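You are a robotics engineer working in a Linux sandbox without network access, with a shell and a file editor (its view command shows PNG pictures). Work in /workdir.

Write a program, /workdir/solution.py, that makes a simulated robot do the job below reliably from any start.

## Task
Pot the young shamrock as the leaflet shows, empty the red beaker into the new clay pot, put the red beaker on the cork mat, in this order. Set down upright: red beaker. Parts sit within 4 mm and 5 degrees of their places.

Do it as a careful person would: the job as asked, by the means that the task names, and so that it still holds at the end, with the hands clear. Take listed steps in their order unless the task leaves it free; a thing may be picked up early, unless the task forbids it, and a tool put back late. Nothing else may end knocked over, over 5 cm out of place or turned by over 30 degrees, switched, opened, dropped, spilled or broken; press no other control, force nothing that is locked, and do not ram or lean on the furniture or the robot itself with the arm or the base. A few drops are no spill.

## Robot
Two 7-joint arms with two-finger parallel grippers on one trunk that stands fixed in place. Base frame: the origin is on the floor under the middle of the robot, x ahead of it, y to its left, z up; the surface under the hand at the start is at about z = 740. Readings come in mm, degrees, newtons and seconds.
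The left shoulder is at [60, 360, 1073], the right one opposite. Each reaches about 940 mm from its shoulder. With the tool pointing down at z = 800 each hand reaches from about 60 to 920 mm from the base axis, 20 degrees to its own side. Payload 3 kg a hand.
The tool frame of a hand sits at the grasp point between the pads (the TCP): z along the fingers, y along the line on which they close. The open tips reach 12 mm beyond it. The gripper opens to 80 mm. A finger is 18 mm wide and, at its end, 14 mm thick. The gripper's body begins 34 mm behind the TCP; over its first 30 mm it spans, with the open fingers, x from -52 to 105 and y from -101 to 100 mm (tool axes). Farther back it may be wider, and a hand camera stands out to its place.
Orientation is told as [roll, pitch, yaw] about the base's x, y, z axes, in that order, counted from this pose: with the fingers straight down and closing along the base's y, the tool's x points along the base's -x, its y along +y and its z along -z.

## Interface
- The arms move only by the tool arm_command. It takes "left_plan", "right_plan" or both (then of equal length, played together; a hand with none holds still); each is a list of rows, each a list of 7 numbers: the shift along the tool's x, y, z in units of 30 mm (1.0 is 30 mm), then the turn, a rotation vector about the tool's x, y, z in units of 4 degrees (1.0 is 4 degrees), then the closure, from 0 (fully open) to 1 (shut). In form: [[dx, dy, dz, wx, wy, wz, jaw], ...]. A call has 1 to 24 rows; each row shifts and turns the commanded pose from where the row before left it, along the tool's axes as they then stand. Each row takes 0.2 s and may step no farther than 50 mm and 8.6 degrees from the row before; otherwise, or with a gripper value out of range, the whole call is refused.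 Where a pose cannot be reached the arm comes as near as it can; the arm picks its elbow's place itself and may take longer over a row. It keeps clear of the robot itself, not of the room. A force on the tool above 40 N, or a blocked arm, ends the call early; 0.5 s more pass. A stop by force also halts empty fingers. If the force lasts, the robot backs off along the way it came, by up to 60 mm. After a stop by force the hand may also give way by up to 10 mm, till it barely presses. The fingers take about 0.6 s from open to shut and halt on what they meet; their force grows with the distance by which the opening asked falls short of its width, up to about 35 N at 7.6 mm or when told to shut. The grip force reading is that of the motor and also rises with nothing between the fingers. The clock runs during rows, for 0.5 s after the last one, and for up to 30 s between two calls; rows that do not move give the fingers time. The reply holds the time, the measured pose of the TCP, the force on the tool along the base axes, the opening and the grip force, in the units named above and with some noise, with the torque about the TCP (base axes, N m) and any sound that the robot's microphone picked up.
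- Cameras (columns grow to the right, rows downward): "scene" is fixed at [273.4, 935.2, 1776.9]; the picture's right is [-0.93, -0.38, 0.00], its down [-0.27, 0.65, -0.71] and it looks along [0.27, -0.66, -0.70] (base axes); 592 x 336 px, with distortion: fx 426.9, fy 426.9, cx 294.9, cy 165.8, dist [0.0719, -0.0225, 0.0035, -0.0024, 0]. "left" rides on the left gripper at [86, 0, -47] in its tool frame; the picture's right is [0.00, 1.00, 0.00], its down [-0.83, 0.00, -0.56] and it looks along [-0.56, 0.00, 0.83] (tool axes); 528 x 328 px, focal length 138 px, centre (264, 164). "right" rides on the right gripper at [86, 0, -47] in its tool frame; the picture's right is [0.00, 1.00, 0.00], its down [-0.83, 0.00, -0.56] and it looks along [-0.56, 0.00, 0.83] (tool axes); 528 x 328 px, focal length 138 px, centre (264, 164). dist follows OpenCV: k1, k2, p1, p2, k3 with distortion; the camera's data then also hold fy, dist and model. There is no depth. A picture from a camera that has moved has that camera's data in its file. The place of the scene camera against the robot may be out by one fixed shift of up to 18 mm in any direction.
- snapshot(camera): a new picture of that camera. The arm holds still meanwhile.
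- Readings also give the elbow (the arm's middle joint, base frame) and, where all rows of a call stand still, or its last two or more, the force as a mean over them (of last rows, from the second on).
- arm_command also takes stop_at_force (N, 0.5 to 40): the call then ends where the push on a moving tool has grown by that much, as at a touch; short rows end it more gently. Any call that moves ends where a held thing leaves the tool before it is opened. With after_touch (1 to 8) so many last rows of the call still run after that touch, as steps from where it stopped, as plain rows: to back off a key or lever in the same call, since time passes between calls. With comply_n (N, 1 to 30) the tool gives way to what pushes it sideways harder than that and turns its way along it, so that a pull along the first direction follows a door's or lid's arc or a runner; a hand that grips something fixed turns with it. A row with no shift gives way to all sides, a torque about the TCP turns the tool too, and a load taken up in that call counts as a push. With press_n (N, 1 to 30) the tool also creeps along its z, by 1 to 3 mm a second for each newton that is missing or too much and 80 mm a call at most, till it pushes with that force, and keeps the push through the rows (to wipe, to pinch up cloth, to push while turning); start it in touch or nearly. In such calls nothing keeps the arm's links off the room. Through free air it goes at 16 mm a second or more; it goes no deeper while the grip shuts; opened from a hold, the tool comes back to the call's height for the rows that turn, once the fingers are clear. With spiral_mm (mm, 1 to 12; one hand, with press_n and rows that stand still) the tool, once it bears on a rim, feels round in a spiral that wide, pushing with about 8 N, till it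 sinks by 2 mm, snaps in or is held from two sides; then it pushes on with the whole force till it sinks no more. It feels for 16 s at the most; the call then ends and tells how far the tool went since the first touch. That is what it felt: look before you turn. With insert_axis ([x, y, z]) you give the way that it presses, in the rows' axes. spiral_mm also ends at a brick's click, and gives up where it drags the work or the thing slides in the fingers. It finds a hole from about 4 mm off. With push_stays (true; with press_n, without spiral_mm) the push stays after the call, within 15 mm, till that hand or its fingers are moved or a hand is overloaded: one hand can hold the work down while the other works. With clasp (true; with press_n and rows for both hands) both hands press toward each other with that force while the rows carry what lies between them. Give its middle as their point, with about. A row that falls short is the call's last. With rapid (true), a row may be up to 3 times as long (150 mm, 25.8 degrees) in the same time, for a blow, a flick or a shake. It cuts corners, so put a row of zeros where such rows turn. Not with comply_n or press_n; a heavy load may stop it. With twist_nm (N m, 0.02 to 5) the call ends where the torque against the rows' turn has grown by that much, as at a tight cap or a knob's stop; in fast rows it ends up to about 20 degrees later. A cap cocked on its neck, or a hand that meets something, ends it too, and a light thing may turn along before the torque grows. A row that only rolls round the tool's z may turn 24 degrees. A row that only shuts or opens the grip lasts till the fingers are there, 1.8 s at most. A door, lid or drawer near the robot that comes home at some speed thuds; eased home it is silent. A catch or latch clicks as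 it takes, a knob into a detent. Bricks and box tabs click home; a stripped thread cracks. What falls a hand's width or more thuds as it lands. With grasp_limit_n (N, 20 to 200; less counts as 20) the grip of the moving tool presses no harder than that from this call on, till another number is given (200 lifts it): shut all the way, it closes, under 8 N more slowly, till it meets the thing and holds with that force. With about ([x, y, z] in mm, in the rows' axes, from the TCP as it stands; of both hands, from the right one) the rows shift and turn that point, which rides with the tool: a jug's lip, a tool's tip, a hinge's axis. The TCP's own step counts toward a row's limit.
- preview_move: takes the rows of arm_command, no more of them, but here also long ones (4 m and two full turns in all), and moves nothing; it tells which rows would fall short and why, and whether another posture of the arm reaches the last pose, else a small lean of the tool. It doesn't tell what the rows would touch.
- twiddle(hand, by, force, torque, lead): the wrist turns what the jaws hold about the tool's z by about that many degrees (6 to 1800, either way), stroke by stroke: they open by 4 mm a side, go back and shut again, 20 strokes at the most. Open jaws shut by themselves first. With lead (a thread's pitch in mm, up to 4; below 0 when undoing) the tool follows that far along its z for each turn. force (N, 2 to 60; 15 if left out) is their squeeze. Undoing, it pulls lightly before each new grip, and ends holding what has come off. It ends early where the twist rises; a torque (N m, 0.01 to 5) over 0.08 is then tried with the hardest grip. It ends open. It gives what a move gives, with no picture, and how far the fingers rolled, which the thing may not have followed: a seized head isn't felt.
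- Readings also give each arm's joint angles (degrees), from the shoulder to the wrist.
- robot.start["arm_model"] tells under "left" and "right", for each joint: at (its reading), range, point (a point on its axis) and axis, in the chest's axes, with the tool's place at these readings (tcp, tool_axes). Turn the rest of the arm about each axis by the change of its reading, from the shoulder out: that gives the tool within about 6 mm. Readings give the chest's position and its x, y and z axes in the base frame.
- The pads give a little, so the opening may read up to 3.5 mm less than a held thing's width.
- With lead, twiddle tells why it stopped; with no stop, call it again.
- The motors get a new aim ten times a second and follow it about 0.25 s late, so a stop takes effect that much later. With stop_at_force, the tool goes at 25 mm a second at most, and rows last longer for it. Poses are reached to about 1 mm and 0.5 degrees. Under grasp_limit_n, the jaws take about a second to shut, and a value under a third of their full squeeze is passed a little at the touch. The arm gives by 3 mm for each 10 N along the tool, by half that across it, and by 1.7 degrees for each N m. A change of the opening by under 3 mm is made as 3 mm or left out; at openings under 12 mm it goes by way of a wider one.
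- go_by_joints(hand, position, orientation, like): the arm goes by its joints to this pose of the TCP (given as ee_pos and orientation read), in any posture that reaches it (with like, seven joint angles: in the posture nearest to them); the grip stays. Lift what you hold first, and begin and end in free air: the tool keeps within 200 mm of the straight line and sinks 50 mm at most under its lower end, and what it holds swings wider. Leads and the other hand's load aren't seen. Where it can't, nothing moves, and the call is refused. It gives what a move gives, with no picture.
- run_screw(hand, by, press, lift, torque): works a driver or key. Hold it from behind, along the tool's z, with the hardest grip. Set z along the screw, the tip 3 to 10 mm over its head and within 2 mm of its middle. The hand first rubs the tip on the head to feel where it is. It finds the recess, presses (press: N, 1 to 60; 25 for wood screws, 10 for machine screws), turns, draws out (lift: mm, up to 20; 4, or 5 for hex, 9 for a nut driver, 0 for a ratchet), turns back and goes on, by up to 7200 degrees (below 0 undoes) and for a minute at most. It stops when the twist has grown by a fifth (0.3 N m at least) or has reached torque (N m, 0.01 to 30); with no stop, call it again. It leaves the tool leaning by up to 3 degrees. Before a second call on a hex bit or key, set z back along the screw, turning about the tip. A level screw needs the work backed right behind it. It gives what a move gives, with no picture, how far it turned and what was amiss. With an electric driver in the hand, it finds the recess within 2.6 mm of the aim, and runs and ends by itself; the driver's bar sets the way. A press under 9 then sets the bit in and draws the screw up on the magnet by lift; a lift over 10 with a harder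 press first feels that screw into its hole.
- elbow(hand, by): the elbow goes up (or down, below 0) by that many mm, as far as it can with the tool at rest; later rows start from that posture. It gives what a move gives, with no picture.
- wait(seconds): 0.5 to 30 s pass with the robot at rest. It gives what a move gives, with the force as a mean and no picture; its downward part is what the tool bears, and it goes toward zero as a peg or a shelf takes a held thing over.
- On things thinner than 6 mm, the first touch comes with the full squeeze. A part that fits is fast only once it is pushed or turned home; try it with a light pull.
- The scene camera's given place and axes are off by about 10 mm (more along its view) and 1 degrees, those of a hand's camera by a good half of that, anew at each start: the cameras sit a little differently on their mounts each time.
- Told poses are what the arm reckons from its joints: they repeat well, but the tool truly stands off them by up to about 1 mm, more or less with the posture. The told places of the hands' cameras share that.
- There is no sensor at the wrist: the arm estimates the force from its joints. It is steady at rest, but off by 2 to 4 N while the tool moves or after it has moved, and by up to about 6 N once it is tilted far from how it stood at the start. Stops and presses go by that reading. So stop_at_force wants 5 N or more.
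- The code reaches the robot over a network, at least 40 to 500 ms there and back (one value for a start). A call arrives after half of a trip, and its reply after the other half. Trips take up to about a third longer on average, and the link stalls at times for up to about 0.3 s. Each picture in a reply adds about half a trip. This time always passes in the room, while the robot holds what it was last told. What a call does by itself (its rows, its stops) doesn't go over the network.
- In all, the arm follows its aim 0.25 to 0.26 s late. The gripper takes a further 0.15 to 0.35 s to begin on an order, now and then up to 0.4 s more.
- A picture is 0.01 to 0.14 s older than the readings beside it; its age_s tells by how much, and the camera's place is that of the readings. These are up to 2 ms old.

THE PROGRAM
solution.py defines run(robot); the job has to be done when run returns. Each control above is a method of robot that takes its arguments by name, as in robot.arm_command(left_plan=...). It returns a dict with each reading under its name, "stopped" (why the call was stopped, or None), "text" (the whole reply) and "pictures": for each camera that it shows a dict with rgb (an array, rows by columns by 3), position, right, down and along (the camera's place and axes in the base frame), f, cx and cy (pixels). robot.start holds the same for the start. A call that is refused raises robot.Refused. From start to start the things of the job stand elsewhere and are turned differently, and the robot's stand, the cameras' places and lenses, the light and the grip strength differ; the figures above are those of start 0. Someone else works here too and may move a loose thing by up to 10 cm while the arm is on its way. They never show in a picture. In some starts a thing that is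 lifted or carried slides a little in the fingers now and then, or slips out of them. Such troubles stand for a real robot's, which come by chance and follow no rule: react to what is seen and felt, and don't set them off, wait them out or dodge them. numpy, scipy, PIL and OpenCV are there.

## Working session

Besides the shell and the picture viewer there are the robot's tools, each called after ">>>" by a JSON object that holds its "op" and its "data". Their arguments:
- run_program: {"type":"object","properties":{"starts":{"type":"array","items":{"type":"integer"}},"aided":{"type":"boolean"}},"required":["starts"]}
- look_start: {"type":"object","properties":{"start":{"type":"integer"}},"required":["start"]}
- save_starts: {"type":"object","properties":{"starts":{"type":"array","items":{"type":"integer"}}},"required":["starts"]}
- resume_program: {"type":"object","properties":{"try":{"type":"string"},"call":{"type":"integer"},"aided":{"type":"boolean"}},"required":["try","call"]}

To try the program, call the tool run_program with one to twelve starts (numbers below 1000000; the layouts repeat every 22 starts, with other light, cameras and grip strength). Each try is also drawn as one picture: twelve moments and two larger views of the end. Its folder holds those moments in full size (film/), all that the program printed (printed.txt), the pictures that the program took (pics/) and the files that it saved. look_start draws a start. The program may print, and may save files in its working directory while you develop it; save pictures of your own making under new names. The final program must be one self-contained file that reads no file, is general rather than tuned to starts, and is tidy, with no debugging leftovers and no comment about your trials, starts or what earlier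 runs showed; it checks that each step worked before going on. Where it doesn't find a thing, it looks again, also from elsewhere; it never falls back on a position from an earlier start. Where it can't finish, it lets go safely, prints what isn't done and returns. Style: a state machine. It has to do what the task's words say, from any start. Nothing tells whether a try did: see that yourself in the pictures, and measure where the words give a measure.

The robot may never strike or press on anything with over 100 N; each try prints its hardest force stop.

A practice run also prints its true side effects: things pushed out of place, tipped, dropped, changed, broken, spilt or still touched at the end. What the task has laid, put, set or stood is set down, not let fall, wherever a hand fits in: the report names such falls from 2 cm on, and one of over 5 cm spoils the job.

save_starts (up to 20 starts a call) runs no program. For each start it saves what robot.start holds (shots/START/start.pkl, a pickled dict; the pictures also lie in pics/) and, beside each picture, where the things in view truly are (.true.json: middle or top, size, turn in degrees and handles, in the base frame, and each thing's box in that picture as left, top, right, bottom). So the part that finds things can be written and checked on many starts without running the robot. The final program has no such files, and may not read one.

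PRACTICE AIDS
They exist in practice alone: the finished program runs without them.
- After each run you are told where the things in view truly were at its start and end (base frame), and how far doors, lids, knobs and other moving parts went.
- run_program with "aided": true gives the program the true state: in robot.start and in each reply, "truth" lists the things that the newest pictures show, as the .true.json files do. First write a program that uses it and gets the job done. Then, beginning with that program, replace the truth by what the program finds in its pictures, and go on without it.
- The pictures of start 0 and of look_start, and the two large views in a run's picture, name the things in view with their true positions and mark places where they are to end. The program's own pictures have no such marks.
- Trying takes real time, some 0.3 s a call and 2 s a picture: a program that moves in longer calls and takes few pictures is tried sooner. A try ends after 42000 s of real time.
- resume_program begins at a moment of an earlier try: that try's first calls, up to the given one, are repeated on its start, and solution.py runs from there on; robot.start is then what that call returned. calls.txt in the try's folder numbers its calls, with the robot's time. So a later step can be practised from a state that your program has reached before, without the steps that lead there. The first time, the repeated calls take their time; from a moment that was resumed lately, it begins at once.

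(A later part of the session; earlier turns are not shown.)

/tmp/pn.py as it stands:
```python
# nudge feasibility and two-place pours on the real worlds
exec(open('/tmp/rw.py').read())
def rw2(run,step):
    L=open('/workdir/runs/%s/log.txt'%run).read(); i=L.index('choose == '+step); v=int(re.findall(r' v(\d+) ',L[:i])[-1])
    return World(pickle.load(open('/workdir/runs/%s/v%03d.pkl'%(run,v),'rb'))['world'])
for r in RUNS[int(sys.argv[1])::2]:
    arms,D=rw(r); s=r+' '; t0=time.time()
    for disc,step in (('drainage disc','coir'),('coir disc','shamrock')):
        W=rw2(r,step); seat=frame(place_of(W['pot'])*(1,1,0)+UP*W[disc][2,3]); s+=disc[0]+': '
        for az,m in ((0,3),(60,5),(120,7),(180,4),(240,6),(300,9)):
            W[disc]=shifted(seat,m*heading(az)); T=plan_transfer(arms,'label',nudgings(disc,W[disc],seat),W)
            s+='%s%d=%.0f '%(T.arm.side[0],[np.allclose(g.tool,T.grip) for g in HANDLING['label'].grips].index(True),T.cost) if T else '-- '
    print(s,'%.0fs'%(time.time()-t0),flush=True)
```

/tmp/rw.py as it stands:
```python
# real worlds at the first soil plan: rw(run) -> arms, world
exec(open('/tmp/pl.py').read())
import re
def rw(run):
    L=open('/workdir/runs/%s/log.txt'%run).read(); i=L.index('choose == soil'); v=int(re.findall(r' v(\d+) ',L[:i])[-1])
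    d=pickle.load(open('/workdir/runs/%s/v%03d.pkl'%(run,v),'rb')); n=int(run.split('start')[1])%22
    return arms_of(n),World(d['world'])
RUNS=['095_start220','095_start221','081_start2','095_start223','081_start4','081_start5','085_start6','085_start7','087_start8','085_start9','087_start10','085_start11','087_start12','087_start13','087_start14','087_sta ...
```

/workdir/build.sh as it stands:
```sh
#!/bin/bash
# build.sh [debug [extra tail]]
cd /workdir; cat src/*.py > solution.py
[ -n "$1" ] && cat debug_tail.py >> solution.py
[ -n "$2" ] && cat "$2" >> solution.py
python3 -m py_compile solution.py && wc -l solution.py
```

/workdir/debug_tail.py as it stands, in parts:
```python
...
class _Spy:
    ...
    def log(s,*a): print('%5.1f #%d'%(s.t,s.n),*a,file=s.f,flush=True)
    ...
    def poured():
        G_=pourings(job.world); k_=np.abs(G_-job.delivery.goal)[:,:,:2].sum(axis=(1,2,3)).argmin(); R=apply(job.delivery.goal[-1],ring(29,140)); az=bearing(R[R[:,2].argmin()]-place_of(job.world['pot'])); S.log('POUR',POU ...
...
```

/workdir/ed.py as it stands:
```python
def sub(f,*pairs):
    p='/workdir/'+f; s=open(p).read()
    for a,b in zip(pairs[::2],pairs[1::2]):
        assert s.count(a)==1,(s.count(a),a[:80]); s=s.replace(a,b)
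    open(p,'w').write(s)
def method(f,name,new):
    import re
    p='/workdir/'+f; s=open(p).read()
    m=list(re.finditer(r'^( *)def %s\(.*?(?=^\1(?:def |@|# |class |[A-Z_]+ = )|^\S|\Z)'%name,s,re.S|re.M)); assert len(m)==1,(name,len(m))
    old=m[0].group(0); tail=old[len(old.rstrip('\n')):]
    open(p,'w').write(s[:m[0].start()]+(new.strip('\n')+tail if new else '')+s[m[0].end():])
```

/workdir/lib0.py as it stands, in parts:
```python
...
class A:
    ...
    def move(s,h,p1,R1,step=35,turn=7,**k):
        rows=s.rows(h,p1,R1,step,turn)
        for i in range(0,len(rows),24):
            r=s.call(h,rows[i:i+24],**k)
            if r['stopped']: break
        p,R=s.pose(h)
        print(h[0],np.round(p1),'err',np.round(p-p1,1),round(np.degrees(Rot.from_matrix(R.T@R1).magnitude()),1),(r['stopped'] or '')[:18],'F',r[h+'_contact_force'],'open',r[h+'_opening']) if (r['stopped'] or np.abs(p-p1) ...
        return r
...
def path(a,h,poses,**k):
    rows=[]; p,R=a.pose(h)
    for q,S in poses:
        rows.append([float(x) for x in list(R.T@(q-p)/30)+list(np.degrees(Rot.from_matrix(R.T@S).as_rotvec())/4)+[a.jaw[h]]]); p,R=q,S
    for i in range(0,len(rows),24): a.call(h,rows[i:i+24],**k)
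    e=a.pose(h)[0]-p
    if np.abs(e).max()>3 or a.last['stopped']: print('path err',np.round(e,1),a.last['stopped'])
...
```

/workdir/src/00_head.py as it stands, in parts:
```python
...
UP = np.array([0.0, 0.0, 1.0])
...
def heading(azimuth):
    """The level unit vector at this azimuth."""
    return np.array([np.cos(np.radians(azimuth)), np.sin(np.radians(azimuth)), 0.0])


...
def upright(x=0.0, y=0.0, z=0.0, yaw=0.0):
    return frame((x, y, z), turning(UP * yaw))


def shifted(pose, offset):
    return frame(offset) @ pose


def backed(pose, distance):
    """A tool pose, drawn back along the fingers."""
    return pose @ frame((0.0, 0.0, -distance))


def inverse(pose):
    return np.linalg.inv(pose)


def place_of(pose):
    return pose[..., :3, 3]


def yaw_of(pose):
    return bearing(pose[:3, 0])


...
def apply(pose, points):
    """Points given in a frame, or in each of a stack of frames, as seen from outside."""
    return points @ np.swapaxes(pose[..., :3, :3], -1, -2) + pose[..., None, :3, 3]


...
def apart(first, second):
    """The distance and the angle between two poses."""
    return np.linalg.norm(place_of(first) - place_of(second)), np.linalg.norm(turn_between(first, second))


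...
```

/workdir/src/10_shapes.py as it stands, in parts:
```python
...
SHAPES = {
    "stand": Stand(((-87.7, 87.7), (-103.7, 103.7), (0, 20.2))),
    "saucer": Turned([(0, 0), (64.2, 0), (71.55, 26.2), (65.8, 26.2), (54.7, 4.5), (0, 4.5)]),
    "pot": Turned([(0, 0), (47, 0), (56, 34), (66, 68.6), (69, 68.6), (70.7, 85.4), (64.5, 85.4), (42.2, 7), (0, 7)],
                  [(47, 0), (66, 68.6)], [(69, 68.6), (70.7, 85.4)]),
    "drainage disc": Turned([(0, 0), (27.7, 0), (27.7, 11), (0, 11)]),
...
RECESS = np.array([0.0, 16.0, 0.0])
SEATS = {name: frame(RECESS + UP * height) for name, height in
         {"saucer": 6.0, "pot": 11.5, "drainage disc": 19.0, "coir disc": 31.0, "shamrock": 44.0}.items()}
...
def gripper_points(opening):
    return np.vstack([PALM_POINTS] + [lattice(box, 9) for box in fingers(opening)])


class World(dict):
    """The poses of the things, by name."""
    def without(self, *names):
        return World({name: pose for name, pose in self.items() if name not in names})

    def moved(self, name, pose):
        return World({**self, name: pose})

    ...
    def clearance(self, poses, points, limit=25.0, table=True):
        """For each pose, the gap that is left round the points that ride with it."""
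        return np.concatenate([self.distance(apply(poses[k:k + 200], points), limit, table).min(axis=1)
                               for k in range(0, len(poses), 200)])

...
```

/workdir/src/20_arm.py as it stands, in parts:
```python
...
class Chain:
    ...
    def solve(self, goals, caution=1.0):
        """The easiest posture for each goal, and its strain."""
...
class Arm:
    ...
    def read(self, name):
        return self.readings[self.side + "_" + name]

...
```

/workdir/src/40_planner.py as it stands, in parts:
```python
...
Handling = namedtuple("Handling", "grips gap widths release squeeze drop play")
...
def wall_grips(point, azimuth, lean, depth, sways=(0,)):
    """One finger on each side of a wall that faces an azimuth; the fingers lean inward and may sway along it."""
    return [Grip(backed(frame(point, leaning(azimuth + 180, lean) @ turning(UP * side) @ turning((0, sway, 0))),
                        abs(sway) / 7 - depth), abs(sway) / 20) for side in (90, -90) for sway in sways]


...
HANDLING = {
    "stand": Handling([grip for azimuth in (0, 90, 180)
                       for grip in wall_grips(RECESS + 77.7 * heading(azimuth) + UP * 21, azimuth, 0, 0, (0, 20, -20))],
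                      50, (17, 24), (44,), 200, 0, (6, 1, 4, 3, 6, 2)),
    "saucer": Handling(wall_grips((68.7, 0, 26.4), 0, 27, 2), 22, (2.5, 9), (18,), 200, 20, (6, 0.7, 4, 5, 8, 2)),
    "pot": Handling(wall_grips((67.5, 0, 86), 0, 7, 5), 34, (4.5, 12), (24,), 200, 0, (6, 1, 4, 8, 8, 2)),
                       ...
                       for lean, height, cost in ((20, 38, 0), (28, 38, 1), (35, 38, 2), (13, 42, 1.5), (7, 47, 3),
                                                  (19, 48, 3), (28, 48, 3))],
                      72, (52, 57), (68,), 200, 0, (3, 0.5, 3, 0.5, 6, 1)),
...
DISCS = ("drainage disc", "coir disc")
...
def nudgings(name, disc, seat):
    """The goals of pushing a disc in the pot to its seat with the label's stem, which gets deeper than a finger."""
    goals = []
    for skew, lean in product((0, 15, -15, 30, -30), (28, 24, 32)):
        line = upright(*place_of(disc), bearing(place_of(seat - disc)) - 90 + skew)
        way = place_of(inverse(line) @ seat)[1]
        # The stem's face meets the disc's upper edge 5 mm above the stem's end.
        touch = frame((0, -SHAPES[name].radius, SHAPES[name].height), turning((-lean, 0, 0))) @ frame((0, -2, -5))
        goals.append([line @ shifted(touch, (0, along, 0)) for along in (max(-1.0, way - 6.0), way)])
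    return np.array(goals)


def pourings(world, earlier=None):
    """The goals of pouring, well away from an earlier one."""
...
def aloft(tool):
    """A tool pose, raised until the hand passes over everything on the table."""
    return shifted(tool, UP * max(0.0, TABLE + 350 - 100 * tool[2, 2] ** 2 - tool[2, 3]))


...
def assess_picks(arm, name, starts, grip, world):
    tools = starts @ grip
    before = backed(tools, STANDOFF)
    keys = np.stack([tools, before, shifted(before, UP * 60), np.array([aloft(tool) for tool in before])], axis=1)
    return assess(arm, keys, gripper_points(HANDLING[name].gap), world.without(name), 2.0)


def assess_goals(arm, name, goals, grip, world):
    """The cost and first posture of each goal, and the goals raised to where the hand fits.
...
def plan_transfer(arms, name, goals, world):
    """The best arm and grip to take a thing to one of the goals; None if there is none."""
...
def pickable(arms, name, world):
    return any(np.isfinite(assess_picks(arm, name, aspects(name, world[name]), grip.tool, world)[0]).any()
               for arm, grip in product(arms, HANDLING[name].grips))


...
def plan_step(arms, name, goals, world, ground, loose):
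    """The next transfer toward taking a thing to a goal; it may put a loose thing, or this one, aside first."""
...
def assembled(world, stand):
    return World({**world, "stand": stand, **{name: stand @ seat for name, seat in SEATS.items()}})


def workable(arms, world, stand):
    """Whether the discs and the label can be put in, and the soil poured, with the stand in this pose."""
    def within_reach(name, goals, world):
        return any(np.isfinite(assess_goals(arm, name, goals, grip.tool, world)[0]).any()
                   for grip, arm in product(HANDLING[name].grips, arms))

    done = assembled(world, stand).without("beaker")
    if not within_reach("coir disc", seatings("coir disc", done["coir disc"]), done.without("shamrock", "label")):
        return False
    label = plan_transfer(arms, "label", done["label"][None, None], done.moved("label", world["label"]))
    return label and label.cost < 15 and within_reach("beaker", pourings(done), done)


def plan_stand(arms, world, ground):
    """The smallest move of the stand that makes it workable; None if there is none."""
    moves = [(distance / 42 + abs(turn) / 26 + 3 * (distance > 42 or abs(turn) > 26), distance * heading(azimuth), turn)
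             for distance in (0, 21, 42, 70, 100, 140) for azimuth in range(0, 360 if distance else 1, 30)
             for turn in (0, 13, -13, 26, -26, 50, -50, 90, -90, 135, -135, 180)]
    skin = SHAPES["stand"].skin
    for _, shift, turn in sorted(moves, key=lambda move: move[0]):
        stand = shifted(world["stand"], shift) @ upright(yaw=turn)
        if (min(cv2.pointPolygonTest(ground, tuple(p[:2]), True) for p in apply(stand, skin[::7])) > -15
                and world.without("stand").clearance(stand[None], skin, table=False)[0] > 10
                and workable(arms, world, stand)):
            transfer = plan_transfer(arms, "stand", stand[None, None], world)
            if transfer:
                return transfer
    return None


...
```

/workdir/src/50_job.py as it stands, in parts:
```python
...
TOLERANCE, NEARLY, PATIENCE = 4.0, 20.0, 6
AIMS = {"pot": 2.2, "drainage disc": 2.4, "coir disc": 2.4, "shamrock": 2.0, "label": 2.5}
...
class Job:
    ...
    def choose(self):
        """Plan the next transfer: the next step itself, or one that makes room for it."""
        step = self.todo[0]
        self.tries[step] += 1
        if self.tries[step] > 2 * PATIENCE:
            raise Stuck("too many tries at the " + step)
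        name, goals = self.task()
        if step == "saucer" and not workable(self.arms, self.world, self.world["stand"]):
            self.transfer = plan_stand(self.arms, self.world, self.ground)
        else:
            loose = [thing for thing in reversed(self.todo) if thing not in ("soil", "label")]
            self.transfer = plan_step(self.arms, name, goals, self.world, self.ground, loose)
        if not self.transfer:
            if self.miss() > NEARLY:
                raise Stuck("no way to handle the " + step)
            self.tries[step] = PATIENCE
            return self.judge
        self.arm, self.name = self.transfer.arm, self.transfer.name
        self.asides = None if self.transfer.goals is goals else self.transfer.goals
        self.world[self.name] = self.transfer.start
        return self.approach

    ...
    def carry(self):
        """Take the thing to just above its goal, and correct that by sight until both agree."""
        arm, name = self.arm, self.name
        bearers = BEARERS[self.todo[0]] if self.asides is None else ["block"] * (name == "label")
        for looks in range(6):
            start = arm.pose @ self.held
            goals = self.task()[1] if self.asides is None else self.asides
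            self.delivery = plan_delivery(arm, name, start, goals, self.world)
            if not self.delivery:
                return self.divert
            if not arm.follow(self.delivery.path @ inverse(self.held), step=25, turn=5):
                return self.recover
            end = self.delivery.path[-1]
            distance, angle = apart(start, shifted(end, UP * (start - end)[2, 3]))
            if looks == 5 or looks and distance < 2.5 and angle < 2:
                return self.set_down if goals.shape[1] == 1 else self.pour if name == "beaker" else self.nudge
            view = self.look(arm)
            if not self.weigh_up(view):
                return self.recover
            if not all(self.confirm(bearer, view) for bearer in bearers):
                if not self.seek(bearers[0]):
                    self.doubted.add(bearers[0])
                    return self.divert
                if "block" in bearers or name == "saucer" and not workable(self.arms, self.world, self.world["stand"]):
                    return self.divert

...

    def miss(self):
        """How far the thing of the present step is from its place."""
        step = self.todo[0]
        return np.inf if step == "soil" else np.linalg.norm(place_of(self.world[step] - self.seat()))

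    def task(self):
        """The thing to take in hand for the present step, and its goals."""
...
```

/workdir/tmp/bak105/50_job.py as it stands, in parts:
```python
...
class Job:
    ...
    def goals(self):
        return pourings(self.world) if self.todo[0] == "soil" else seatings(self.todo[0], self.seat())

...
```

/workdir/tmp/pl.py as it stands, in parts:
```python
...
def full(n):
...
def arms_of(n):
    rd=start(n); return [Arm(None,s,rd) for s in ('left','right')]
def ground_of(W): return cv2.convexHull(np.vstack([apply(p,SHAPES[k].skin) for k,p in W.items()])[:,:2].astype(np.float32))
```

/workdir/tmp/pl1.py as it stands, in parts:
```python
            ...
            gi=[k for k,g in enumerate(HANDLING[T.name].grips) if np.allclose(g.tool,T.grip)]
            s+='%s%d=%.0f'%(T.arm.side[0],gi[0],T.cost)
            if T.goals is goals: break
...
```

```bash
cd /workdir; cat > /tmp/pn5.py <<'E'
exec(open('/tmp/pn.py').read().split('for r in RUNS')[0])
for r in ('085_start6','087_start8','087_start10','068_start18','087_start13'):
    arms,D=rw(r); W=rw2(r,'coir'); a=arms[1]; print(r,{k[:4]:place_of(inverse(W['label'])@p)[:2].round().tolist() for k,p in W.items() if k in('stand','pot','beaker','shamrock','block')})
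    for g in HANDLING['label'].grips[::2]:
        t=W['label']@g.tool; b=backed(t,45); K=np.array([t,b,shifted(b,UP*60),aloft(b)]); q,s=a.chain.solve(K)
        print('  ',{k[:4]:round(World({k:W[k]}).clearance(K,gripper_points(72),table=False).min(),1) for k in W if k!='label' and World({k:W[k]}).clearance(K,gripper_points(72),table=False).min()<5},s.round(1),a.chain.clearance(q,W.without('label')).round())
E
python3 /tmp/pn5.py; grep -h "choose == label" runs/08[57]*/log.txt runs/095*/log.txt | cut -c1-100
```

```text
085_start6 {'pot': [-28.0, 220.0], 'beak': [274.0, 84.0], 'stan': [-45.0, 225.0], 'sham': [146.0, 222.0], 'bloc': [0.0, 0.0]}
   {} [inf inf inf 1.1] [25. 25. 25. 25.]
   {} [inf inf inf inf] [25. 25. 25. 25.]
   {} [inf 1.8 0.7 0.4] [25. 25. 25. 25.]
   {} [inf inf inf inf] [25. 25. 25. 25.]
087_start8 {'pot': [-196.0, 25.0], 'beak': [-20.0, 95.0], 'stan': [-193.0, 11.0], 'sham': [-172.0, 272.0], 'bloc': [-0.0, 0.0]}
   {} [inf inf inf 0.9] [25. 25. 25. 25.]
   {} [inf inf inf inf] [25. 25. 25. 25.]
   {} [2.6 1.3 0.7 0.3] [25. 25. 25. 25.]
   {} [inf inf inf 2.8] [25. 25. 25. 25.]
087_start10 {'pot': [-7.0, 169.0], 'beak': [3.0, -92.0], 'stan': [-22.0, 163.0], 'sham': [220.0, 156.0], 'bloc': [0.0, -0.0]}
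   {'beak': np.float64(-1.5)} [2.9 2.2 1.2 0.4] [-0. 12. 25. 25.]
   {'beak': np.float64(-2.0)} [inf inf 3.1 0.9] [-13.   8.  25.  25.]
   {'beak': np.float64(-1.5)} [0.6 0.5 0.4 0.2] [ 5. 24. 25. 25.]
   {'beak': np.float64(-1.5)} [inf 4.1 2.2 0.7] [ 0. 17. 25. 25.]
068_start18 {'pot': [15.0, 186.0], 'beak': [-156.0, -53.0], 'stan': [2.0, 174.0], 'sham': [16.0, -78.0], 'bloc': [0.0, 0.0]}
   {'sham': np.float64(-33.4)} [inf inf inf 0.8] [17. 25. 25. 25.]
   {'sham': np.float64(-33.4)} [inf inf inf inf] [-5. 25. 25. 25.]
   {'sham': np.float64(-30.1)} [1.5 0.9 0.5 0.3] [25. 25. 25. 25.]
   {'sham': np.float64(-31.1)} [inf inf inf 3.9] [14. 25. 25. 25.]
087_start13 {'pot': [-156.0, 193.0], 'beak': [172.0, 279.0], 'stan': [-149.0, 177.0], 'sham': [51.0, 168.0], 'bloc': [0.0, 0.0]}
   {} [inf inf inf 0.9] [25. 25. 25. 25.]
   {} [inf inf inf inf] [25. 25. 25. 25.]
   {} [2.9 1.5 0.7 0.3] [25. 25. 25. 25.]
   {} [inf inf inf 2.9] [25. 25. 25. 25.]
371.6 #169 choose == label: beaker left grip0 cost4 ASIDE [560. 120. 740.] (1s cpu)
437.7 #204 choose == label: label left grip0 cost8  (0s cpu)
274.2 #144 choose == label: label left grip0 cost5  (0s cpu)
338.8 #198 choose == label: label left grip0 cost9  (0s cpu)
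296.6 #148 choose == label: label left grip0 cost6  (0s cpu)
358.5 #165 choose == label: label right grip4 cost11  (0s cpu)
566.0 #238 choose == label: beaker left grip0 cost4 ASIDE [560. 120. 740.] (1s cpu)
633.0 #273 choose == label: label left grip0 cost8  (0s cpu)
351.0 #164 choose == label: label right grip4 cost11  (0s cpu)
414.7 #186 choose == label: label right grip4 cost10  (0s cpu)
385.6 #177 choose == label: label right grip3 cost7  (0s cpu)
411.3 #181 choose == label: label left grip0 cost6  (0s cpu)
347.0 #181 choose == label: label left grip0 cost8  (0s cpu)
369.2 #179 choose == label: label left grip0 cost7  (0s cpu)
361.4 #167 choose == label: label left grip0 cost5  (0s cpu)
260.3 #137 choose == label: label left grip0 cost6  (0s cpu)
407.5 #194 choose == label: label right grip4 cost8  (0s cpu)
390.2 #225 choose == label: beaker right grip0 cost3 ASIDE [ 660. -200.  740.] (1s cpu)
435.5 #260 choose == label: label right grip4 cost10  (0s cpu)
479.1 #228 choose == label: label left grip0 cost8  (0s cpu)
496.9 #236 choose == label: label left grip0 cost8  (0s cpu)
```

```bash
cd /workdir; cat > /tmp/e.py <<'E'
import sys; sys.path.insert(0,'/workdir')
from ed import *
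sub('src/40_planner.py',
'''(19, 48, 3), (28, 48, 3))],''','''(19, 48, 3), (28, 48, 3), (-19, 48, 3), (-28, 48, 3))],''',
'''    for skew, lean in product((0, 15, -15, 30, -30), (28, 24, 32)):''','''    for skew, lean, face in product((0, 15, -15, 30, -30), (28, 24, 32), (0, 180)):''',
'''        goals.append([line @ shifted(touch, (0, along, 0)) for along in (max(-1.0, way - 6.0), way)])
''','''        goals.append([line @ shifted(touch, (0, y, 0)) @ upright(yaw=face) for y in (max(-1.0, way - 6.0), way)])
''')
method('src/40_planner.py','workable','''def workable(arms, world, stand):
    """Whether, with the stand in this pose, a disc can be nudged any way, the label put in and the soil poured."""
    def easy(name, goals, world):
        transfer = plan_transfer(arms, name, goals, world)
        return transfer and transfer.cost < 16

    done = assembled(world, stand).without("beaker").moved("label", world["label"])
    disc, grip = done["drainage disc"], HANDLING["beaker"].grips[0].tool
    return (all(easy("label", nudgings("drainage disc", shifted(disc, 4 * heading(azimuth)), disc),
                     done.without("shamrock")) for azimuth in range(0, 360, 90))
            and easy("label", (stand @ SEATS["label"])[None, None], done)
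            and any(np.isfinite(assess_goals(arm, "beaker", pourings(done), grip, assembled(done, stand))[0]).any()
                    for arm in arms))
''')
E
python3 /tmp/e.py && ./build.sh; cat > /tmp/ps.py <<'E'
exec(open('/tmp/pl.py').read())
for n in range(int(sys.argv[1]),22,2):
    W=full(n); arms=arms_of(n); G=ground_of(W); t0=time.time(); s='%d '%n
    if not workable(arms,W,W['stand']):
        T=plan_stand(arms,W,G)
        if T: g=T.goals[0,0]; s+='STAND %s %.0fmm %.0fdeg cost %.0f '%(T.arm.side[0],*apart(g,W['stand']),T.cost); W['stand']=g
        else: s+='STAND NONE '
    p=place_of(W['stand']@SEATS['pot'])
    print(s,[round(np.linalg.norm((p-a.chain.shoulder)[:2])) for a in arms],'%.0fs'%(time.time()-t0),flush=True)
E
timeout 550 python3 /tmp/ps.py 0 > /tmp/o0 2>&1 & timeout 550 python3 /tmp/ps.py 1 > /tmp/o1 2>&1; wait; cat /tmp/o0 /tmp/o1 | sort -n
```

```text
1657 solution.py
0  [867, 809] 4s
1 STAND l 21mm 0deg cost 9  [858, 809] 7s
2  [789, 832] 6s
3  [775, 794] 7s
4  [704, 752] 10s
5 STAND r 21mm 13deg cost 6  [877, 808] 14s
6 STAND r 0mm 13deg cost 4  [877, 750] 7s
7 STAND NONE  [820, 837] 445s
8  [740, 665] 8s
9  [643, 670] 13s
10  [883, 801] 4s
11 STAND r 21mm 13deg cost 6  [858, 808] 17s
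12 STAND l 21mm 26deg cost 4  [713, 762] 169s
13  [927, 784] 3s
14  [828, 787] 5s
15 STAND r 21mm 0deg cost 5  [867, 801] 6s
16  [887, 781] 3s
17  [820, 799] 5s
18  [984, 773] 6s
19  [773, 815] 7s
20 STAND l 42mm 26deg cost 4  [738, 769] 185s
21  [839, 776] 4s
```

```bash
cd /workdir; cat > /tmp/ps2.py <<'E'
exec(open('/tmp/pl.py').read())
W=full(7); arms=arms_of(7); G=ground_of(W)
print({k:np.round([*place_of(p)[:2],yaw_of(p)]).tolist() for k,p in W.items()})
for a in arms: print(a.side,[round(assess_picks(a,'stand',W['stand'][None],g.tool,W)[0][0],1) for g in HANDLING['stand'].grips],[round(assess_picks(a,'stand',W['stand'][None],g.tool,World())[0][0],1) for g in HANDLING['stand'].grips])
skin=SHAPES['stand'].skin
for d in (21,42,70):
  for az in (120,150,180,210,240):
    st=shifted(W['stand'],d*heading(az)); t0=time.time()
    print(d,az,round(min(cv2.pointPolygonTest(G, tuple(p[:2]), True) for p in apply(st, skin[::7]))),W.without('stand').clearance(st[None],skin,table=False)[0].round(),bool(workable(arms,W,st)),bool(plan_transfer(arms,'stand',st[None,None],W)),'%.1fs'%(time.time()-t0))
E
python3 /tmp/ps2.py
```

```text
{'stand': [790.0, 17.0, -84.0], 'label': [616.0, -98.0, -112.0], 'saucer': [758.0, 406.0, 171.0], 'pot': [734.0, 223.0, -177.0], 'drainage disc': [604.0, 92.0, 88.0], 'coir disc': [615.0, 495.0, -107.0], 'shamrock': [840.0, -154.0, 45.0], 'beaker': [663.0, -397.0, 152.0], 'mat': [588.0, -211.0, 91.0], 'block': [616.0, -98.0, -112.0], 'leaflet': [958.0, -70.0, -80.0]}
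left [np.float64(inf), np.float64(inf), np.float64(inf), np.float64(inf), np.float64(inf), np.float64(inf), np.float64(inf), np.float64(inf), np.float64(inf), np.float64(inf), np.float64(inf), np.float64(inf), np.float64(inf), np.float64(inf), np.float64(inf), np.float64(inf), np.float64(inf), np.float64(inf)] [np.float64(inf), np.float64(inf), np.float64(inf), np.float64(inf), np.float64(inf), np.float64(inf), np.float64(inf), np.float64(inf), np.float64(inf), np.float64(inf), np.float64(inf), np.float64(inf), np.float64(2.4), np.float64(2.1), np.float64(inf), np.float64(2.3), np.float64(inf), np.float64(2.2)]
right [np.float64(inf), np.float64(inf), np.float64(inf), np.float64(inf), np.float64(inf), np.float64(inf), np.float64(inf), np.float64(inf), np.float64(inf), np.float64(inf), np.float64(inf), np.float64(inf), np.float64(inf), np.float64(inf), np.float64(inf), np.float64(inf), np.float64(inf), np.float64(inf)] [np.float64(inf), np.float64(inf), np.float64(2.2), np.float64(inf), np.float64(2.2), np.float64(inf), np.float64(inf), np.float64(inf), np.float64(inf), np.float64(inf), np.float64(inf), np.float64(inf), np.float64(inf), np.float64(inf), np.float64(inf), np.float64(inf), np.float64(inf), np.float64(inf)]
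21 120 112 25.0 False False 0.7s
21 150 105 25.0 False False 0.8s
21 180 103 23.0 False False 0.8s
21 210 107 25.0 False False 0.8s
21 240 115 25.0 False False 0.3s
42 120 100 25.0 True False 5.5s
42 150 86 12.0 True False 5.8s
42 180 82 4.0 True False 6.4s
42 210 89 5.0 True False 6.0s
42 240 106 19.0 True False 5.1s
70 120 84 6.0 True False 6.3s
70 150 61 -2.0 True False 6.9s
70 180 54 -10.0 True False 6.4s
70 210 66 -10.0 True False 5.8s
70 240 94 2.0 True False 5.2s
```

```bash
cd /workdir; cat > /tmp/e.py <<'E'
import sys; sys.path.insert(0,'/workdir')
from ed import *
sub('src/40_planner.py',
'''    "stand": Handling([grip for azimuth in (0, 90, 180)
                       for grip in wall_grips(RECESS + 77.7 * heading(azimuth) + UP * 21, azimuth, 0, 0, (0, 20, -20))],
                      50, (17, 24), (44,), 200, 0, (6, 1, 4, 3, 6, 2)),
''','''    "stand": Handling([grip for azimuth, radius in ((0, 77.7), (90, 77.7), (180, 77.7), (270, 93.6))
                       for grip in wall_grips(RECESS + radius * heading(azimuth) + UP * 21, azimuth, 0, 0, (0, 20, -20))],
                      68, (17, 56), (66,), 200, 0, (6, 1, 4, 3, 6, 2)),
''',
'''    return (all(easy("label", nudgings("drainage disc", shifted(disc, 4 * heading(azimuth)), disc),
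                     done.without("shamrock")) for azimuth in range(0, 360, 90))
            and easy("label", (stand @ SEATS["label"])[None, None], done)
''','''    return (easy("label", (stand @ SEATS["label"])[None, None], done)
            and all(easy("label", nudgings("drainage disc", shifted(disc, 4 * heading(azimuth)), disc),
                         done.without("shamrock")) for azimuth in range(0, 360, 90))
''',
'''    for _, shift, turn in sorted(moves, key=lambda move: move[0]):
''','''    for _, shift, turn in sorted(moves, key=lambda move: move[0]) if pickable(arms, "stand", world) else ():
''')
E
python3 /tmp/e.py && ./build.sh; sed -i 's/range(int(sys.argv\[1\]),22,2)/map(int,sys.argv[1:])/' /tmp/ps.py; timeout 550 python3 /tmp/ps.py 7 1 5 6 12 > /tmp/o0 2>&1 & timeout 550 python3 /tmp/ps.py 11 15 20 > /tmp/o1 2>&1; wait; cat /tmp/o0 /tmp/o1 | sort -n
```

```text
1657 solution.py
1 STAND r 21mm 0deg cost 4  [858, 809] 9s
5 STAND r 21mm 13deg cost 6  [877, 808] 22s
6 STAND r 0mm 13deg cost 4  [877, 750] 4s
7 STAND l 21mm 13deg cost 4  [797, 826] 24s
11 STAND r 21mm 0deg cost 4  [861, 808] 8s
12 STAND l 21mm 26deg cost 4  [713, 762] 19s
15 STAND r 21mm 0deg cost 4  [867, 801] 7s
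20 STAND l 42mm 26deg cost 4  [738, 769] 22s
```

```bash
cd /workdir; cat > /tmp/ps3.py <<'E'
exec(open('/tmp/pl.py').read())
for n in map(int,sys.argv[1:]):
    W=full(n); arms=arms_of(n); done=assembled(W,W['stand']).without('beaker','shamrock').moved('label',W['label']); disc=done['drainage disc']; s='%d %s '%(n,[round(np.linalg.norm((place_of(disc)-a.chain.shoulder)[:2])) for a in arms])
    for az in range(0,360,45):
        T=plan_transfer(arms,'label',nudgings('drainage disc',shifted(disc,4*heading(az)),disc),done)
        s+='%s%d=%.0f '%(T.arm.side[0],[np.allclose(g.tool,T.grip) for g in HANDLING['label'].grips].index(True),T.cost) if T else '-- '
    print(s,flush=True)
E
python3 /tmp/ps3.py 0 2 4 6 8 10 12 14 16 18 20 > /tmp/o0 2>&1 & python3 /tmp/ps3.py 3 9 13 15 17 19 21 > /tmp/o1 2>&1; wait; cat /tmp/o0 /tmp/o1 | sort -n
```

```text
0 [867, 809] r7=9 r7=9 r7=13 r8=11 r8=10 r8=14 r8=13 r7=11 
2 [789, 832] l5=12 l5=12 l5=12 l5=12 l5=12 l5=12 l5=12 l5=13 
3 [775, 794] r7=9 r7=9 r7=10 l5=10 l5=10 l5=10 l5=11 r7=10 
4 [704, 752] r8=8 r7=8 r7=9 r7=9 l5=9 l5=9 l5=10 r8=9 
6 [874, 746] r8=8 r8=8 r8=9 r8=9 r8=9 r8=13 r8=10 r8=9 
8 [740, 665] r8=8 r8=8 r7=9 r7=9 r8=10 r8=11 r8=11 r8=8 
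9 [643, 670] r8=8 r7=9 r7=9 r7=9 r7=10 l5=11 r8=12 r8=9 
10 [883, 801] r7=9 r7=9 r7=10 r8=11 r8=11 r8=14 r8=11 r7=9 
12 [733, 765] r7=8 r7=9 r7=9 r7=9 r7=10 r7=11 r7=12 r7=9 
13 [927, 784] r8=9 r8=9 r8=9 r8=9 r8=10 r8=14 r8=10 r8=9 
14 [828, 787] r7=9 r7=9 r7=9 r8=10 r8=10 r5=12 r8=11 r7=9 
15 [888, 814] r7=10 r7=11 r7=17 -- r8=11 -- -- r7=15 
16 [887, 781] r7=8 r7=9 r7=9 r8=10 r8=10 r8=14 r8=10 r7=9 
17 [820, 799] r7=9 r7=9 r7=10 r8=11 r8=11 r8=13 r8=12 r7=10 
18 [984, 773] r7=8 r7=8 r7=9 r8=9 r8=10 r7=15 r8=9 r7=8 
19 [773, 815] l7=9 l7=9 l5=10 l5=11 l5=10 l5=10 l7=9 l7=9 
20 [774, 790] r7=8 r7=8 r7=9 r8=9 l6=9 l5=9 l5=10 r7=9 
21 [839, 776] r7=8 r7=8 r7=9 r8=9 r8=9 r7=13 r7=11 r7=9 
```

```bash
cd /workdir; cat > /tmp/e.py <<'E'
import sys; sys.path.insert(0,'/workdir')
from ed import *
sub('src/40_planner.py',
'''    moves = [(distance / 42 + abs(turn) / 26 + 3 * (distance > 42 or abs(turn) > 26), distance * heading(azimuth), turn)
             for distance in (0, 21, 42, 70, 100, 140) for azimuth in range(0, 360 if distance else 1, 30)
             for turn in (0, 13, -13, 26, -26, 50, -50, 90, -90, 135, -135, 180)]
    skin = SHAPES["stand"].skin
    for _, shift, turn in sorted(moves, key=lambda move: move[0]) if pickable(arms, "stand", world) else ():
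        stand = shifted(world["stand"], shift) @ upright(yaw=turn)
''','''    def effort(stand):
        distance, turn = apart(stand, world["stand"])
        reach = min(np.linalg.norm(place_of(stand) - arm.chain.shoulder) for arm in arms)
        return distance / 44 + turn / 26 + 3 * (distance > 45 or turn > 27) + reach / 200

    stands = [shifted(world["stand"], distance * heading(azimuth)) @ upright(yaw=turn)
              for distance in (0, 30, 44, 70, 100, 140) for azimuth in range(0, 360 if distance else 1, 30)
              for turn in (0, 13, -13, 26, -26, 50, -50, 90, -90, 135, -135, 180)]
    skin = SHAPES["stand"].skin
    for stand in sorted(stands, key=effort) if pickable(arms, "stand", world) else ():
''')
sub('src/50_job.py',
'''        name, goals = self.task()
        if step == "saucer" and not workable(self.arms, self.world, self.world["stand"]):
            self.transfer = plan_stand(self.arms, self.world, self.ground)
        else:
            loose = [thing for thing in reversed(self.todo) if thing not in ("soil", "label")]
            self.transfer = plan_step(self.arms, name, goals, self.world, self.ground, loose)
''','''        name, goals = self.task()
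        loose = [thing for thing in reversed(self.todo) if thing not in ("soil", "label")]
        awkward = step == "saucer" and self.tries[step] < PATIENCE and not self.workable()
        self.transfer = (awkward and plan_stand(self.arms, self.world, self.ground)
                         or plan_step(self.arms, name, goals, self.world, self.ground, loose))
''','''name == "saucer" and not workable(self.arms, self.world, self.world["stand"]):''','''name == "saucer" and not self.workable():''',
'''    def miss(self):
''','''    def workable(self):
        return workable(self.arms, self.world, self.world["stand"])

    def miss(self):
''')
E
python3 /tmp/e.py; cat > /tmp/x_n.py <<'E'

AIMS.update({'drainage disc':1.0,'coir disc':1.0}); AFTER=False
def HOOK(job,S):
    j=job.judge; n=Counter()
    def judge():
        k=job.todo[0]
        if k in DISCS and job.miss()<20:
            n[k]+=1; S.log('SEEN',k,'%.1f'%job.miss(),S.miss(k),S.miss('pot'))
            if n[k]>1: job.tries[k]=PATIENCE
        r=j()
        return None if job.todo[0]=='shamrock' else r
    job.judge=judge
E
./build.sh debug /tmp/x_n.py
```

```text
1780 solution.py
```

>>> {"op": "run_program", "data": {"starts": [0,2,6,7], "aided": true}}

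```text
start 0: the program ran to its end; ended at 411 s after 222 calls; force stops 0; side effects: none; picture: runs/106_start0/film.png
truly, at the start (base frame, mm): wooden pot stand middle [799.0, -62.0, 750.0], turned -110.0 degrees; yellow name label middle [611.0, -185.0, 769.0], turned -66.0 degrees; glazed saucer middle [638.0, 170.0, 753.0], turned -9.0 degrees; new clay pot middle [815.0, 155.0, 783.0], turned -90.0 degrees; drainage disc middle [842.0, 308.0, 746.0], turned -101.0 degrees; coir disc middle [613.0, 445.0, 747.0], turned 102.0 degrees; young shamrock middle [736.0, -259.0, 763.0], turned -36.0 degrees; red beaker middle [878.0, -312.0, 810.0], turned -62.0 degrees; cork mat top [658.0, -388.0, 745.0], turned 8.0 degrees; fourth young leaf tuft middle [711.0, -267.0, 836.0], turned to 0.0 degrees (shut -45.0, open 60.0); third young leaf tuft middle [720.0, -239.0, 838.0], turned to 0.0 degrees (shut -45.0, open 60.0); fifth young leaf tuft middle [735.0, -287.0, 834.0], turned to 0.0 degrees (shut -45.0, open 60.0); second young leaf tuft middle [752.0, -237.0, 834.0], turned to 0.0 degrees (shut -45.0, open 60.0); first young leaf tuft middle [764.0, -270.0, 830.0], turned to 0.0 degrees (shut -45.0, open 60.0); little label block middle [611.0, -185.0, 750.0], turned -66.0 degrees; cork mat middle [658.0, -388.0, 743.0], turned 8.0 degrees
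truly, at the end (base frame, mm): wooden pot stand middle [799.0, -62.0, 750.0], turned -110.0 degrees; yellow name label middle [612.0, -183.0, 769.0], turned -67.0 degrees; glazed saucer middle [813.0, -68.0, 759.0], turned -25.0 degrees; new clay pot middle [816.0, -68.0, 795.0], turned -92.0 degrees; coir disc middle [815.0, -67.0, 777.0], turned 35.0 degrees; young shamrock middle [741.0, -240.0, 763.0], turned -44.0 degrees; red beaker middle [878.0, -312.0, 810.0], turned -62.0 degrees; cork mat top [658.0, -388.0, 745.0], turned 8.0 degrees
truly, parts that move: fourth young leaf tuft turns from -45 (shut) to 60 (open) degrees: 0 at the start, -11.8 to 0 on the way, -0.7 at the end; third young leaf tuft turns from -45 (shut) to 60 (open) degrees: 0 at the start, -0.2 to 0 on the way, -0.1 at the end; fifth young leaf tuft turns from -45 (shut) to 60 (open) degrees: 0 at the start, 0 to 0 on the way, -0 at the end; second young leaf tuft turns from -45 (shut) to 60 (open) degrees: 0 at the start, -21.3 to 0 on the way, -0.7 at the end; first young leaf tuft turns from -45 (shut) to 60 (open) degrees: 0 at the start, 0 to 0 on the way, 0 at the end
shamrock: not done
label: not done
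soil: not done
beaker: not done

start 2: the program ran to its end; ended at 314 s after 169 calls; force stops 0; side effects: rp pad on the floor; picture: runs/106_start2/film.png
truly, at the start (base frame, mm): wooden pot stand middle [787.0, 32.0, 750.0], turned 7.0 degrees; yellow name label middle [623.0, -75.0, 769.0], turned -109.0 degrees; glazed saucer middle [629.0, 288.0, 753.0], turned 36.0 degrees; new clay pot middle [857.0, 389.0, 783.0], turned 113.0 degrees; drainage disc middle [569.0, 468.0, 746.0], turned 135.0 degrees; coir disc middle [691.0, 504.0, 747.0], turned -70.0 degrees; young shamrock middle [805.0, -151.0, 763.0], turned 12.0 degrees; red beaker middle [783.0, -391.0, 810.0], turned 35.0 degrees; cork mat top [647.0, -246.0, 745.0], turned -43.0 degrees; third young leaf tuft middle [780.0, -150.0, 838.0], turned to 0.0 degrees (shut -45.0, open 60.0); fourth young leaf tuft middle [794.0, -176.0, 836.0], turned to 0.0 degrees (shut -45.0, open 60.0); cork mat middle [647.0, -246.0, 743.0], turned -43.0 degrees; fifth young leaf tuft middle [825.0, -170.0, 834.0], turned to 0.0 degrees (shut -45.0, open 60.0); second young leaf tuft middle [799.0, -124.0, 834.0], turned to 0.0 degrees (shut -45.0, open 60.0); first young leaf tuft middle [831.0, -138.0, 830.0], turned to 0.0 degrees (shut -45.0, open 60.0); little label block middle [623.0, -75.0, 750.0], turned -109.0 degrees
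truly, at the end (base frame, mm): wooden pot stand middle [787.0, 32.0, 750.0], turned 7.0 degrees; yellow name label middle [623.0, -75.0, 769.0], turned -109.0 degrees; glazed saucer middle [786.0, 47.0, 759.0], turned 48.0 degrees; new clay pot middle [787.0, 48.0, 795.0], turned 91.0 degrees; coir disc middle [543.0, 892.0, 27.0], turned 144.0 degrees; young shamrock middle [805.0, -151.0, 763.0], turned 12.0 degrees; red beaker middle [783.0, -391.0, 810.0], turned 35.0 degrees; cork mat top [647.0, -246.0, 745.0], turned -43.0 degrees
truly, parts that move: third young leaf tuft turns from -45 (shut) to 60 (open) degrees: 0 at the start, 0 to 0 on the way, 0 at the end; fourth young leaf tuft turns from -45 (shut) to 60 (open) degrees: 0 at the start, 0 to 0 on the way, 0 at the end; fifth young leaf tuft turns from -45 (shut) to 60 (open) degrees: 0 at the start, 0 to 0 on the way, 0 at the end; second young leaf tuft turns from -45 (shut) to 60 (open) degrees: 0 at the start, 0 to 0 on the way, 0 at the end; first young leaf tuft turns from -45 (shut) to 60 (open) degrees: 0 at the start, 0 to 0 on the way, 0 at the end
Stopped: cannot find the coir disc
coir disc: not done
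shamrock: not done
label: not done
soil: not done
beaker: not done

start 6: the program ran to its end; ended at 255 s after 147 calls; force stops 0; side effects: none; picture: runs/106_start6/film.png
truly, at the start (base frame, mm): wooden pot stand middle [777.0, -128.0, 750.0], turned 170.0 degrees; yellow name label middle [591.0, -256.0, 769.0], turned -67.0 degrees; glazed saucer middle [579.0, 125.0, 753.0], turned 49.0 degrees; new clay pot middle [823.0, 127.0, 783.0], turned -66.0 degrees; drainage disc middle [587.0, -81.0, 746.0], turned -30.0 degrees; coir disc middle [802.0, 365.0, 747.0], turned -135.0 degrees; young shamrock middle [851.0, -303.0, 763.0], turned -164.0 degrees; red beaker middle [774.0, -474.0, 810.0], turned 117.0 degrees; cork mat top [608.0, -420.0, 745.0], turned -1.0 degrees; cork mat middle [608.0, -420.0, 743.0], turned -1.0 degrees; little label block middle [591.0, -256.0, 750.0], turned -67.0 degrees
truly, at the end (base frame, mm): wooden pot stand middle [742.0, -69.0, 750.0], turned 170.0 degrees; yellow name label middle [763.0, -96.0, 773.0], turned -110.0 degrees; glazed saucer middle [738.0, -83.0, 760.0], turned 41.0 degrees; new clay pot middle [741.0, -86.0, 795.0], turned -92.0 degrees; drainage disc middle [740.0, -86.0, 765.0], turned -40.0 degrees; coir disc middle [802.0, 365.0, 747.0], turned -135.0 degrees; young shamrock middle [851.0, -303.0, 763.0], turned -164.0 degrees; red beaker middle [774.0, -474.0, 810.0], turned 117.0 degrees; cork mat top [608.0, -420.0, 745.0], turned -1.0 degrees; cork mat middle [608.0, -420.0, 743.0], turned -1.0 degrees
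truly, parts that move: fifth young leaf tuft turns from -45 (shut) to 60 (open) degrees: 0 at the start, 0 to 0 on the way, 0 at the end; fourth young leaf tuft turns from -45 (shut) to 60 (open) degrees: 0 at the start, 0 to 0 on the way, 0 at the end; first young leaf tuft turns from -45 (shut) to 60 (open) degrees: 0 at the start, 0 to 0 on the way, 0 at the end; third young leaf tuft turns from -45 (shut) to 60 (open) degrees: 0 at the start, 0 to 0 on the way, 0 at the end; second young leaf tuft turns from -45 (shut) to 60 (open) degrees: 0 at the start, 0 to 0 on the way, 0 at the end
Stopped: nowhere to put the label
drainage disc: not done
coir disc: not done
shamrock: not done
label: not done
soil: not done
beaker: not done

start 7: the program ran to its end; ended at 329 s after 152 calls; force stops 0; side effects: rp pot is still touched; picture: runs/106_start7/film.png
truly, at the start (base frame, mm): wooden pot stand middle [790.0, 17.0, 750.0], turned -84.0 degrees; yellow name label middle [616.0, -98.0, 769.0], turned -112.0 degrees; glazed saucer middle [758.0, 406.0, 753.0], turned 171.0 degrees; new clay pot middle [734.0, 223.0, 783.0], turned -177.0 degrees; drainage disc middle [604.0, 92.0, 746.0], turned 88.0 degrees; coir disc middle [615.0, 495.0, 747.0], turned -107.0 degrees; young shamrock middle [840.0, -154.0, 763.0], turned 45.0 degrees; red beaker middle [663.0, -397.0, 810.0], turned 152.0 degrees; cork mat top [588.0, -211.0, 745.0], turned 91.0 degrees; cork mat middle [588.0, -211.0, 743.0], turned 91.0 degrees; third young leaf tuft middle [818.0, -166.0, 838.0], turned to 0.0 degrees (shut -45.0, open 60.0); fourth young leaf tuft middle [844.0, -180.0, 836.0], turned to 0.0 degrees (shut -45.0, open 60.0); second young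 leaf tuft middle [820.0, -135.0, 834.0], turned to 0.0 degrees (shut -45.0, open 60.0); little label block middle [616.0, -98.0, 750.0], turned -112.0 degrees
truly, at the end (base frame, mm): wooden pot stand middle [765.0, 33.0, 750.0], turned -83.0 degrees; yellow name label middle [421.0, 481.0, 1086.0], turned -90.0 degrees; glazed saucer middle [780.0, 36.0, 760.0], turned 146.0 degrees; new clay pot middle [447.0, 480.0, 1107.0], turned -58.0 degrees; drainage disc middle [447.0, 480.0, 1077.0], turned -76.0 degrees; coir disc middle [615.0, 495.0, 747.0], turned -107.0 degrees; young shamrock middle [840.0, -154.0, 763.0], turned 45.0 degrees; red beaker middle [663.0, -397.0, 810.0], turned 152.0 degrees; cork mat top [588.0, -211.0, 745.0], turned 91.0 degrees
truly, parts that move: third young leaf tuft turns from -45 (shut) to 60 (open) degrees: 0 at the start, 0 to 0 on the way, 0 at the end; fourth young leaf tuft turns from -45 (shut) to 60 (open) degrees: 0 at the start, 0 to 0 on the way, 0 at the end; second young leaf tuft turns from -45 (shut) to 60 (open) degrees: 0 at the start, 0 to 0 on the way, 0 at the end; first young leaf tuft turns from -45 (shut) to 60 (open) degrees: 0 at the start, 0 to 0 on the way, 0 at the end; fifth young leaf tuft turns from -45 (shut) to 60 (open) degrees: 0 at the start, 0 to 0 on the way, 0 at the end
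Stopped: nowhere to put the label
drainage disc: not done
coir disc: not done
shamrock: not done
label: not done
soil: not done
beaker: not done
```

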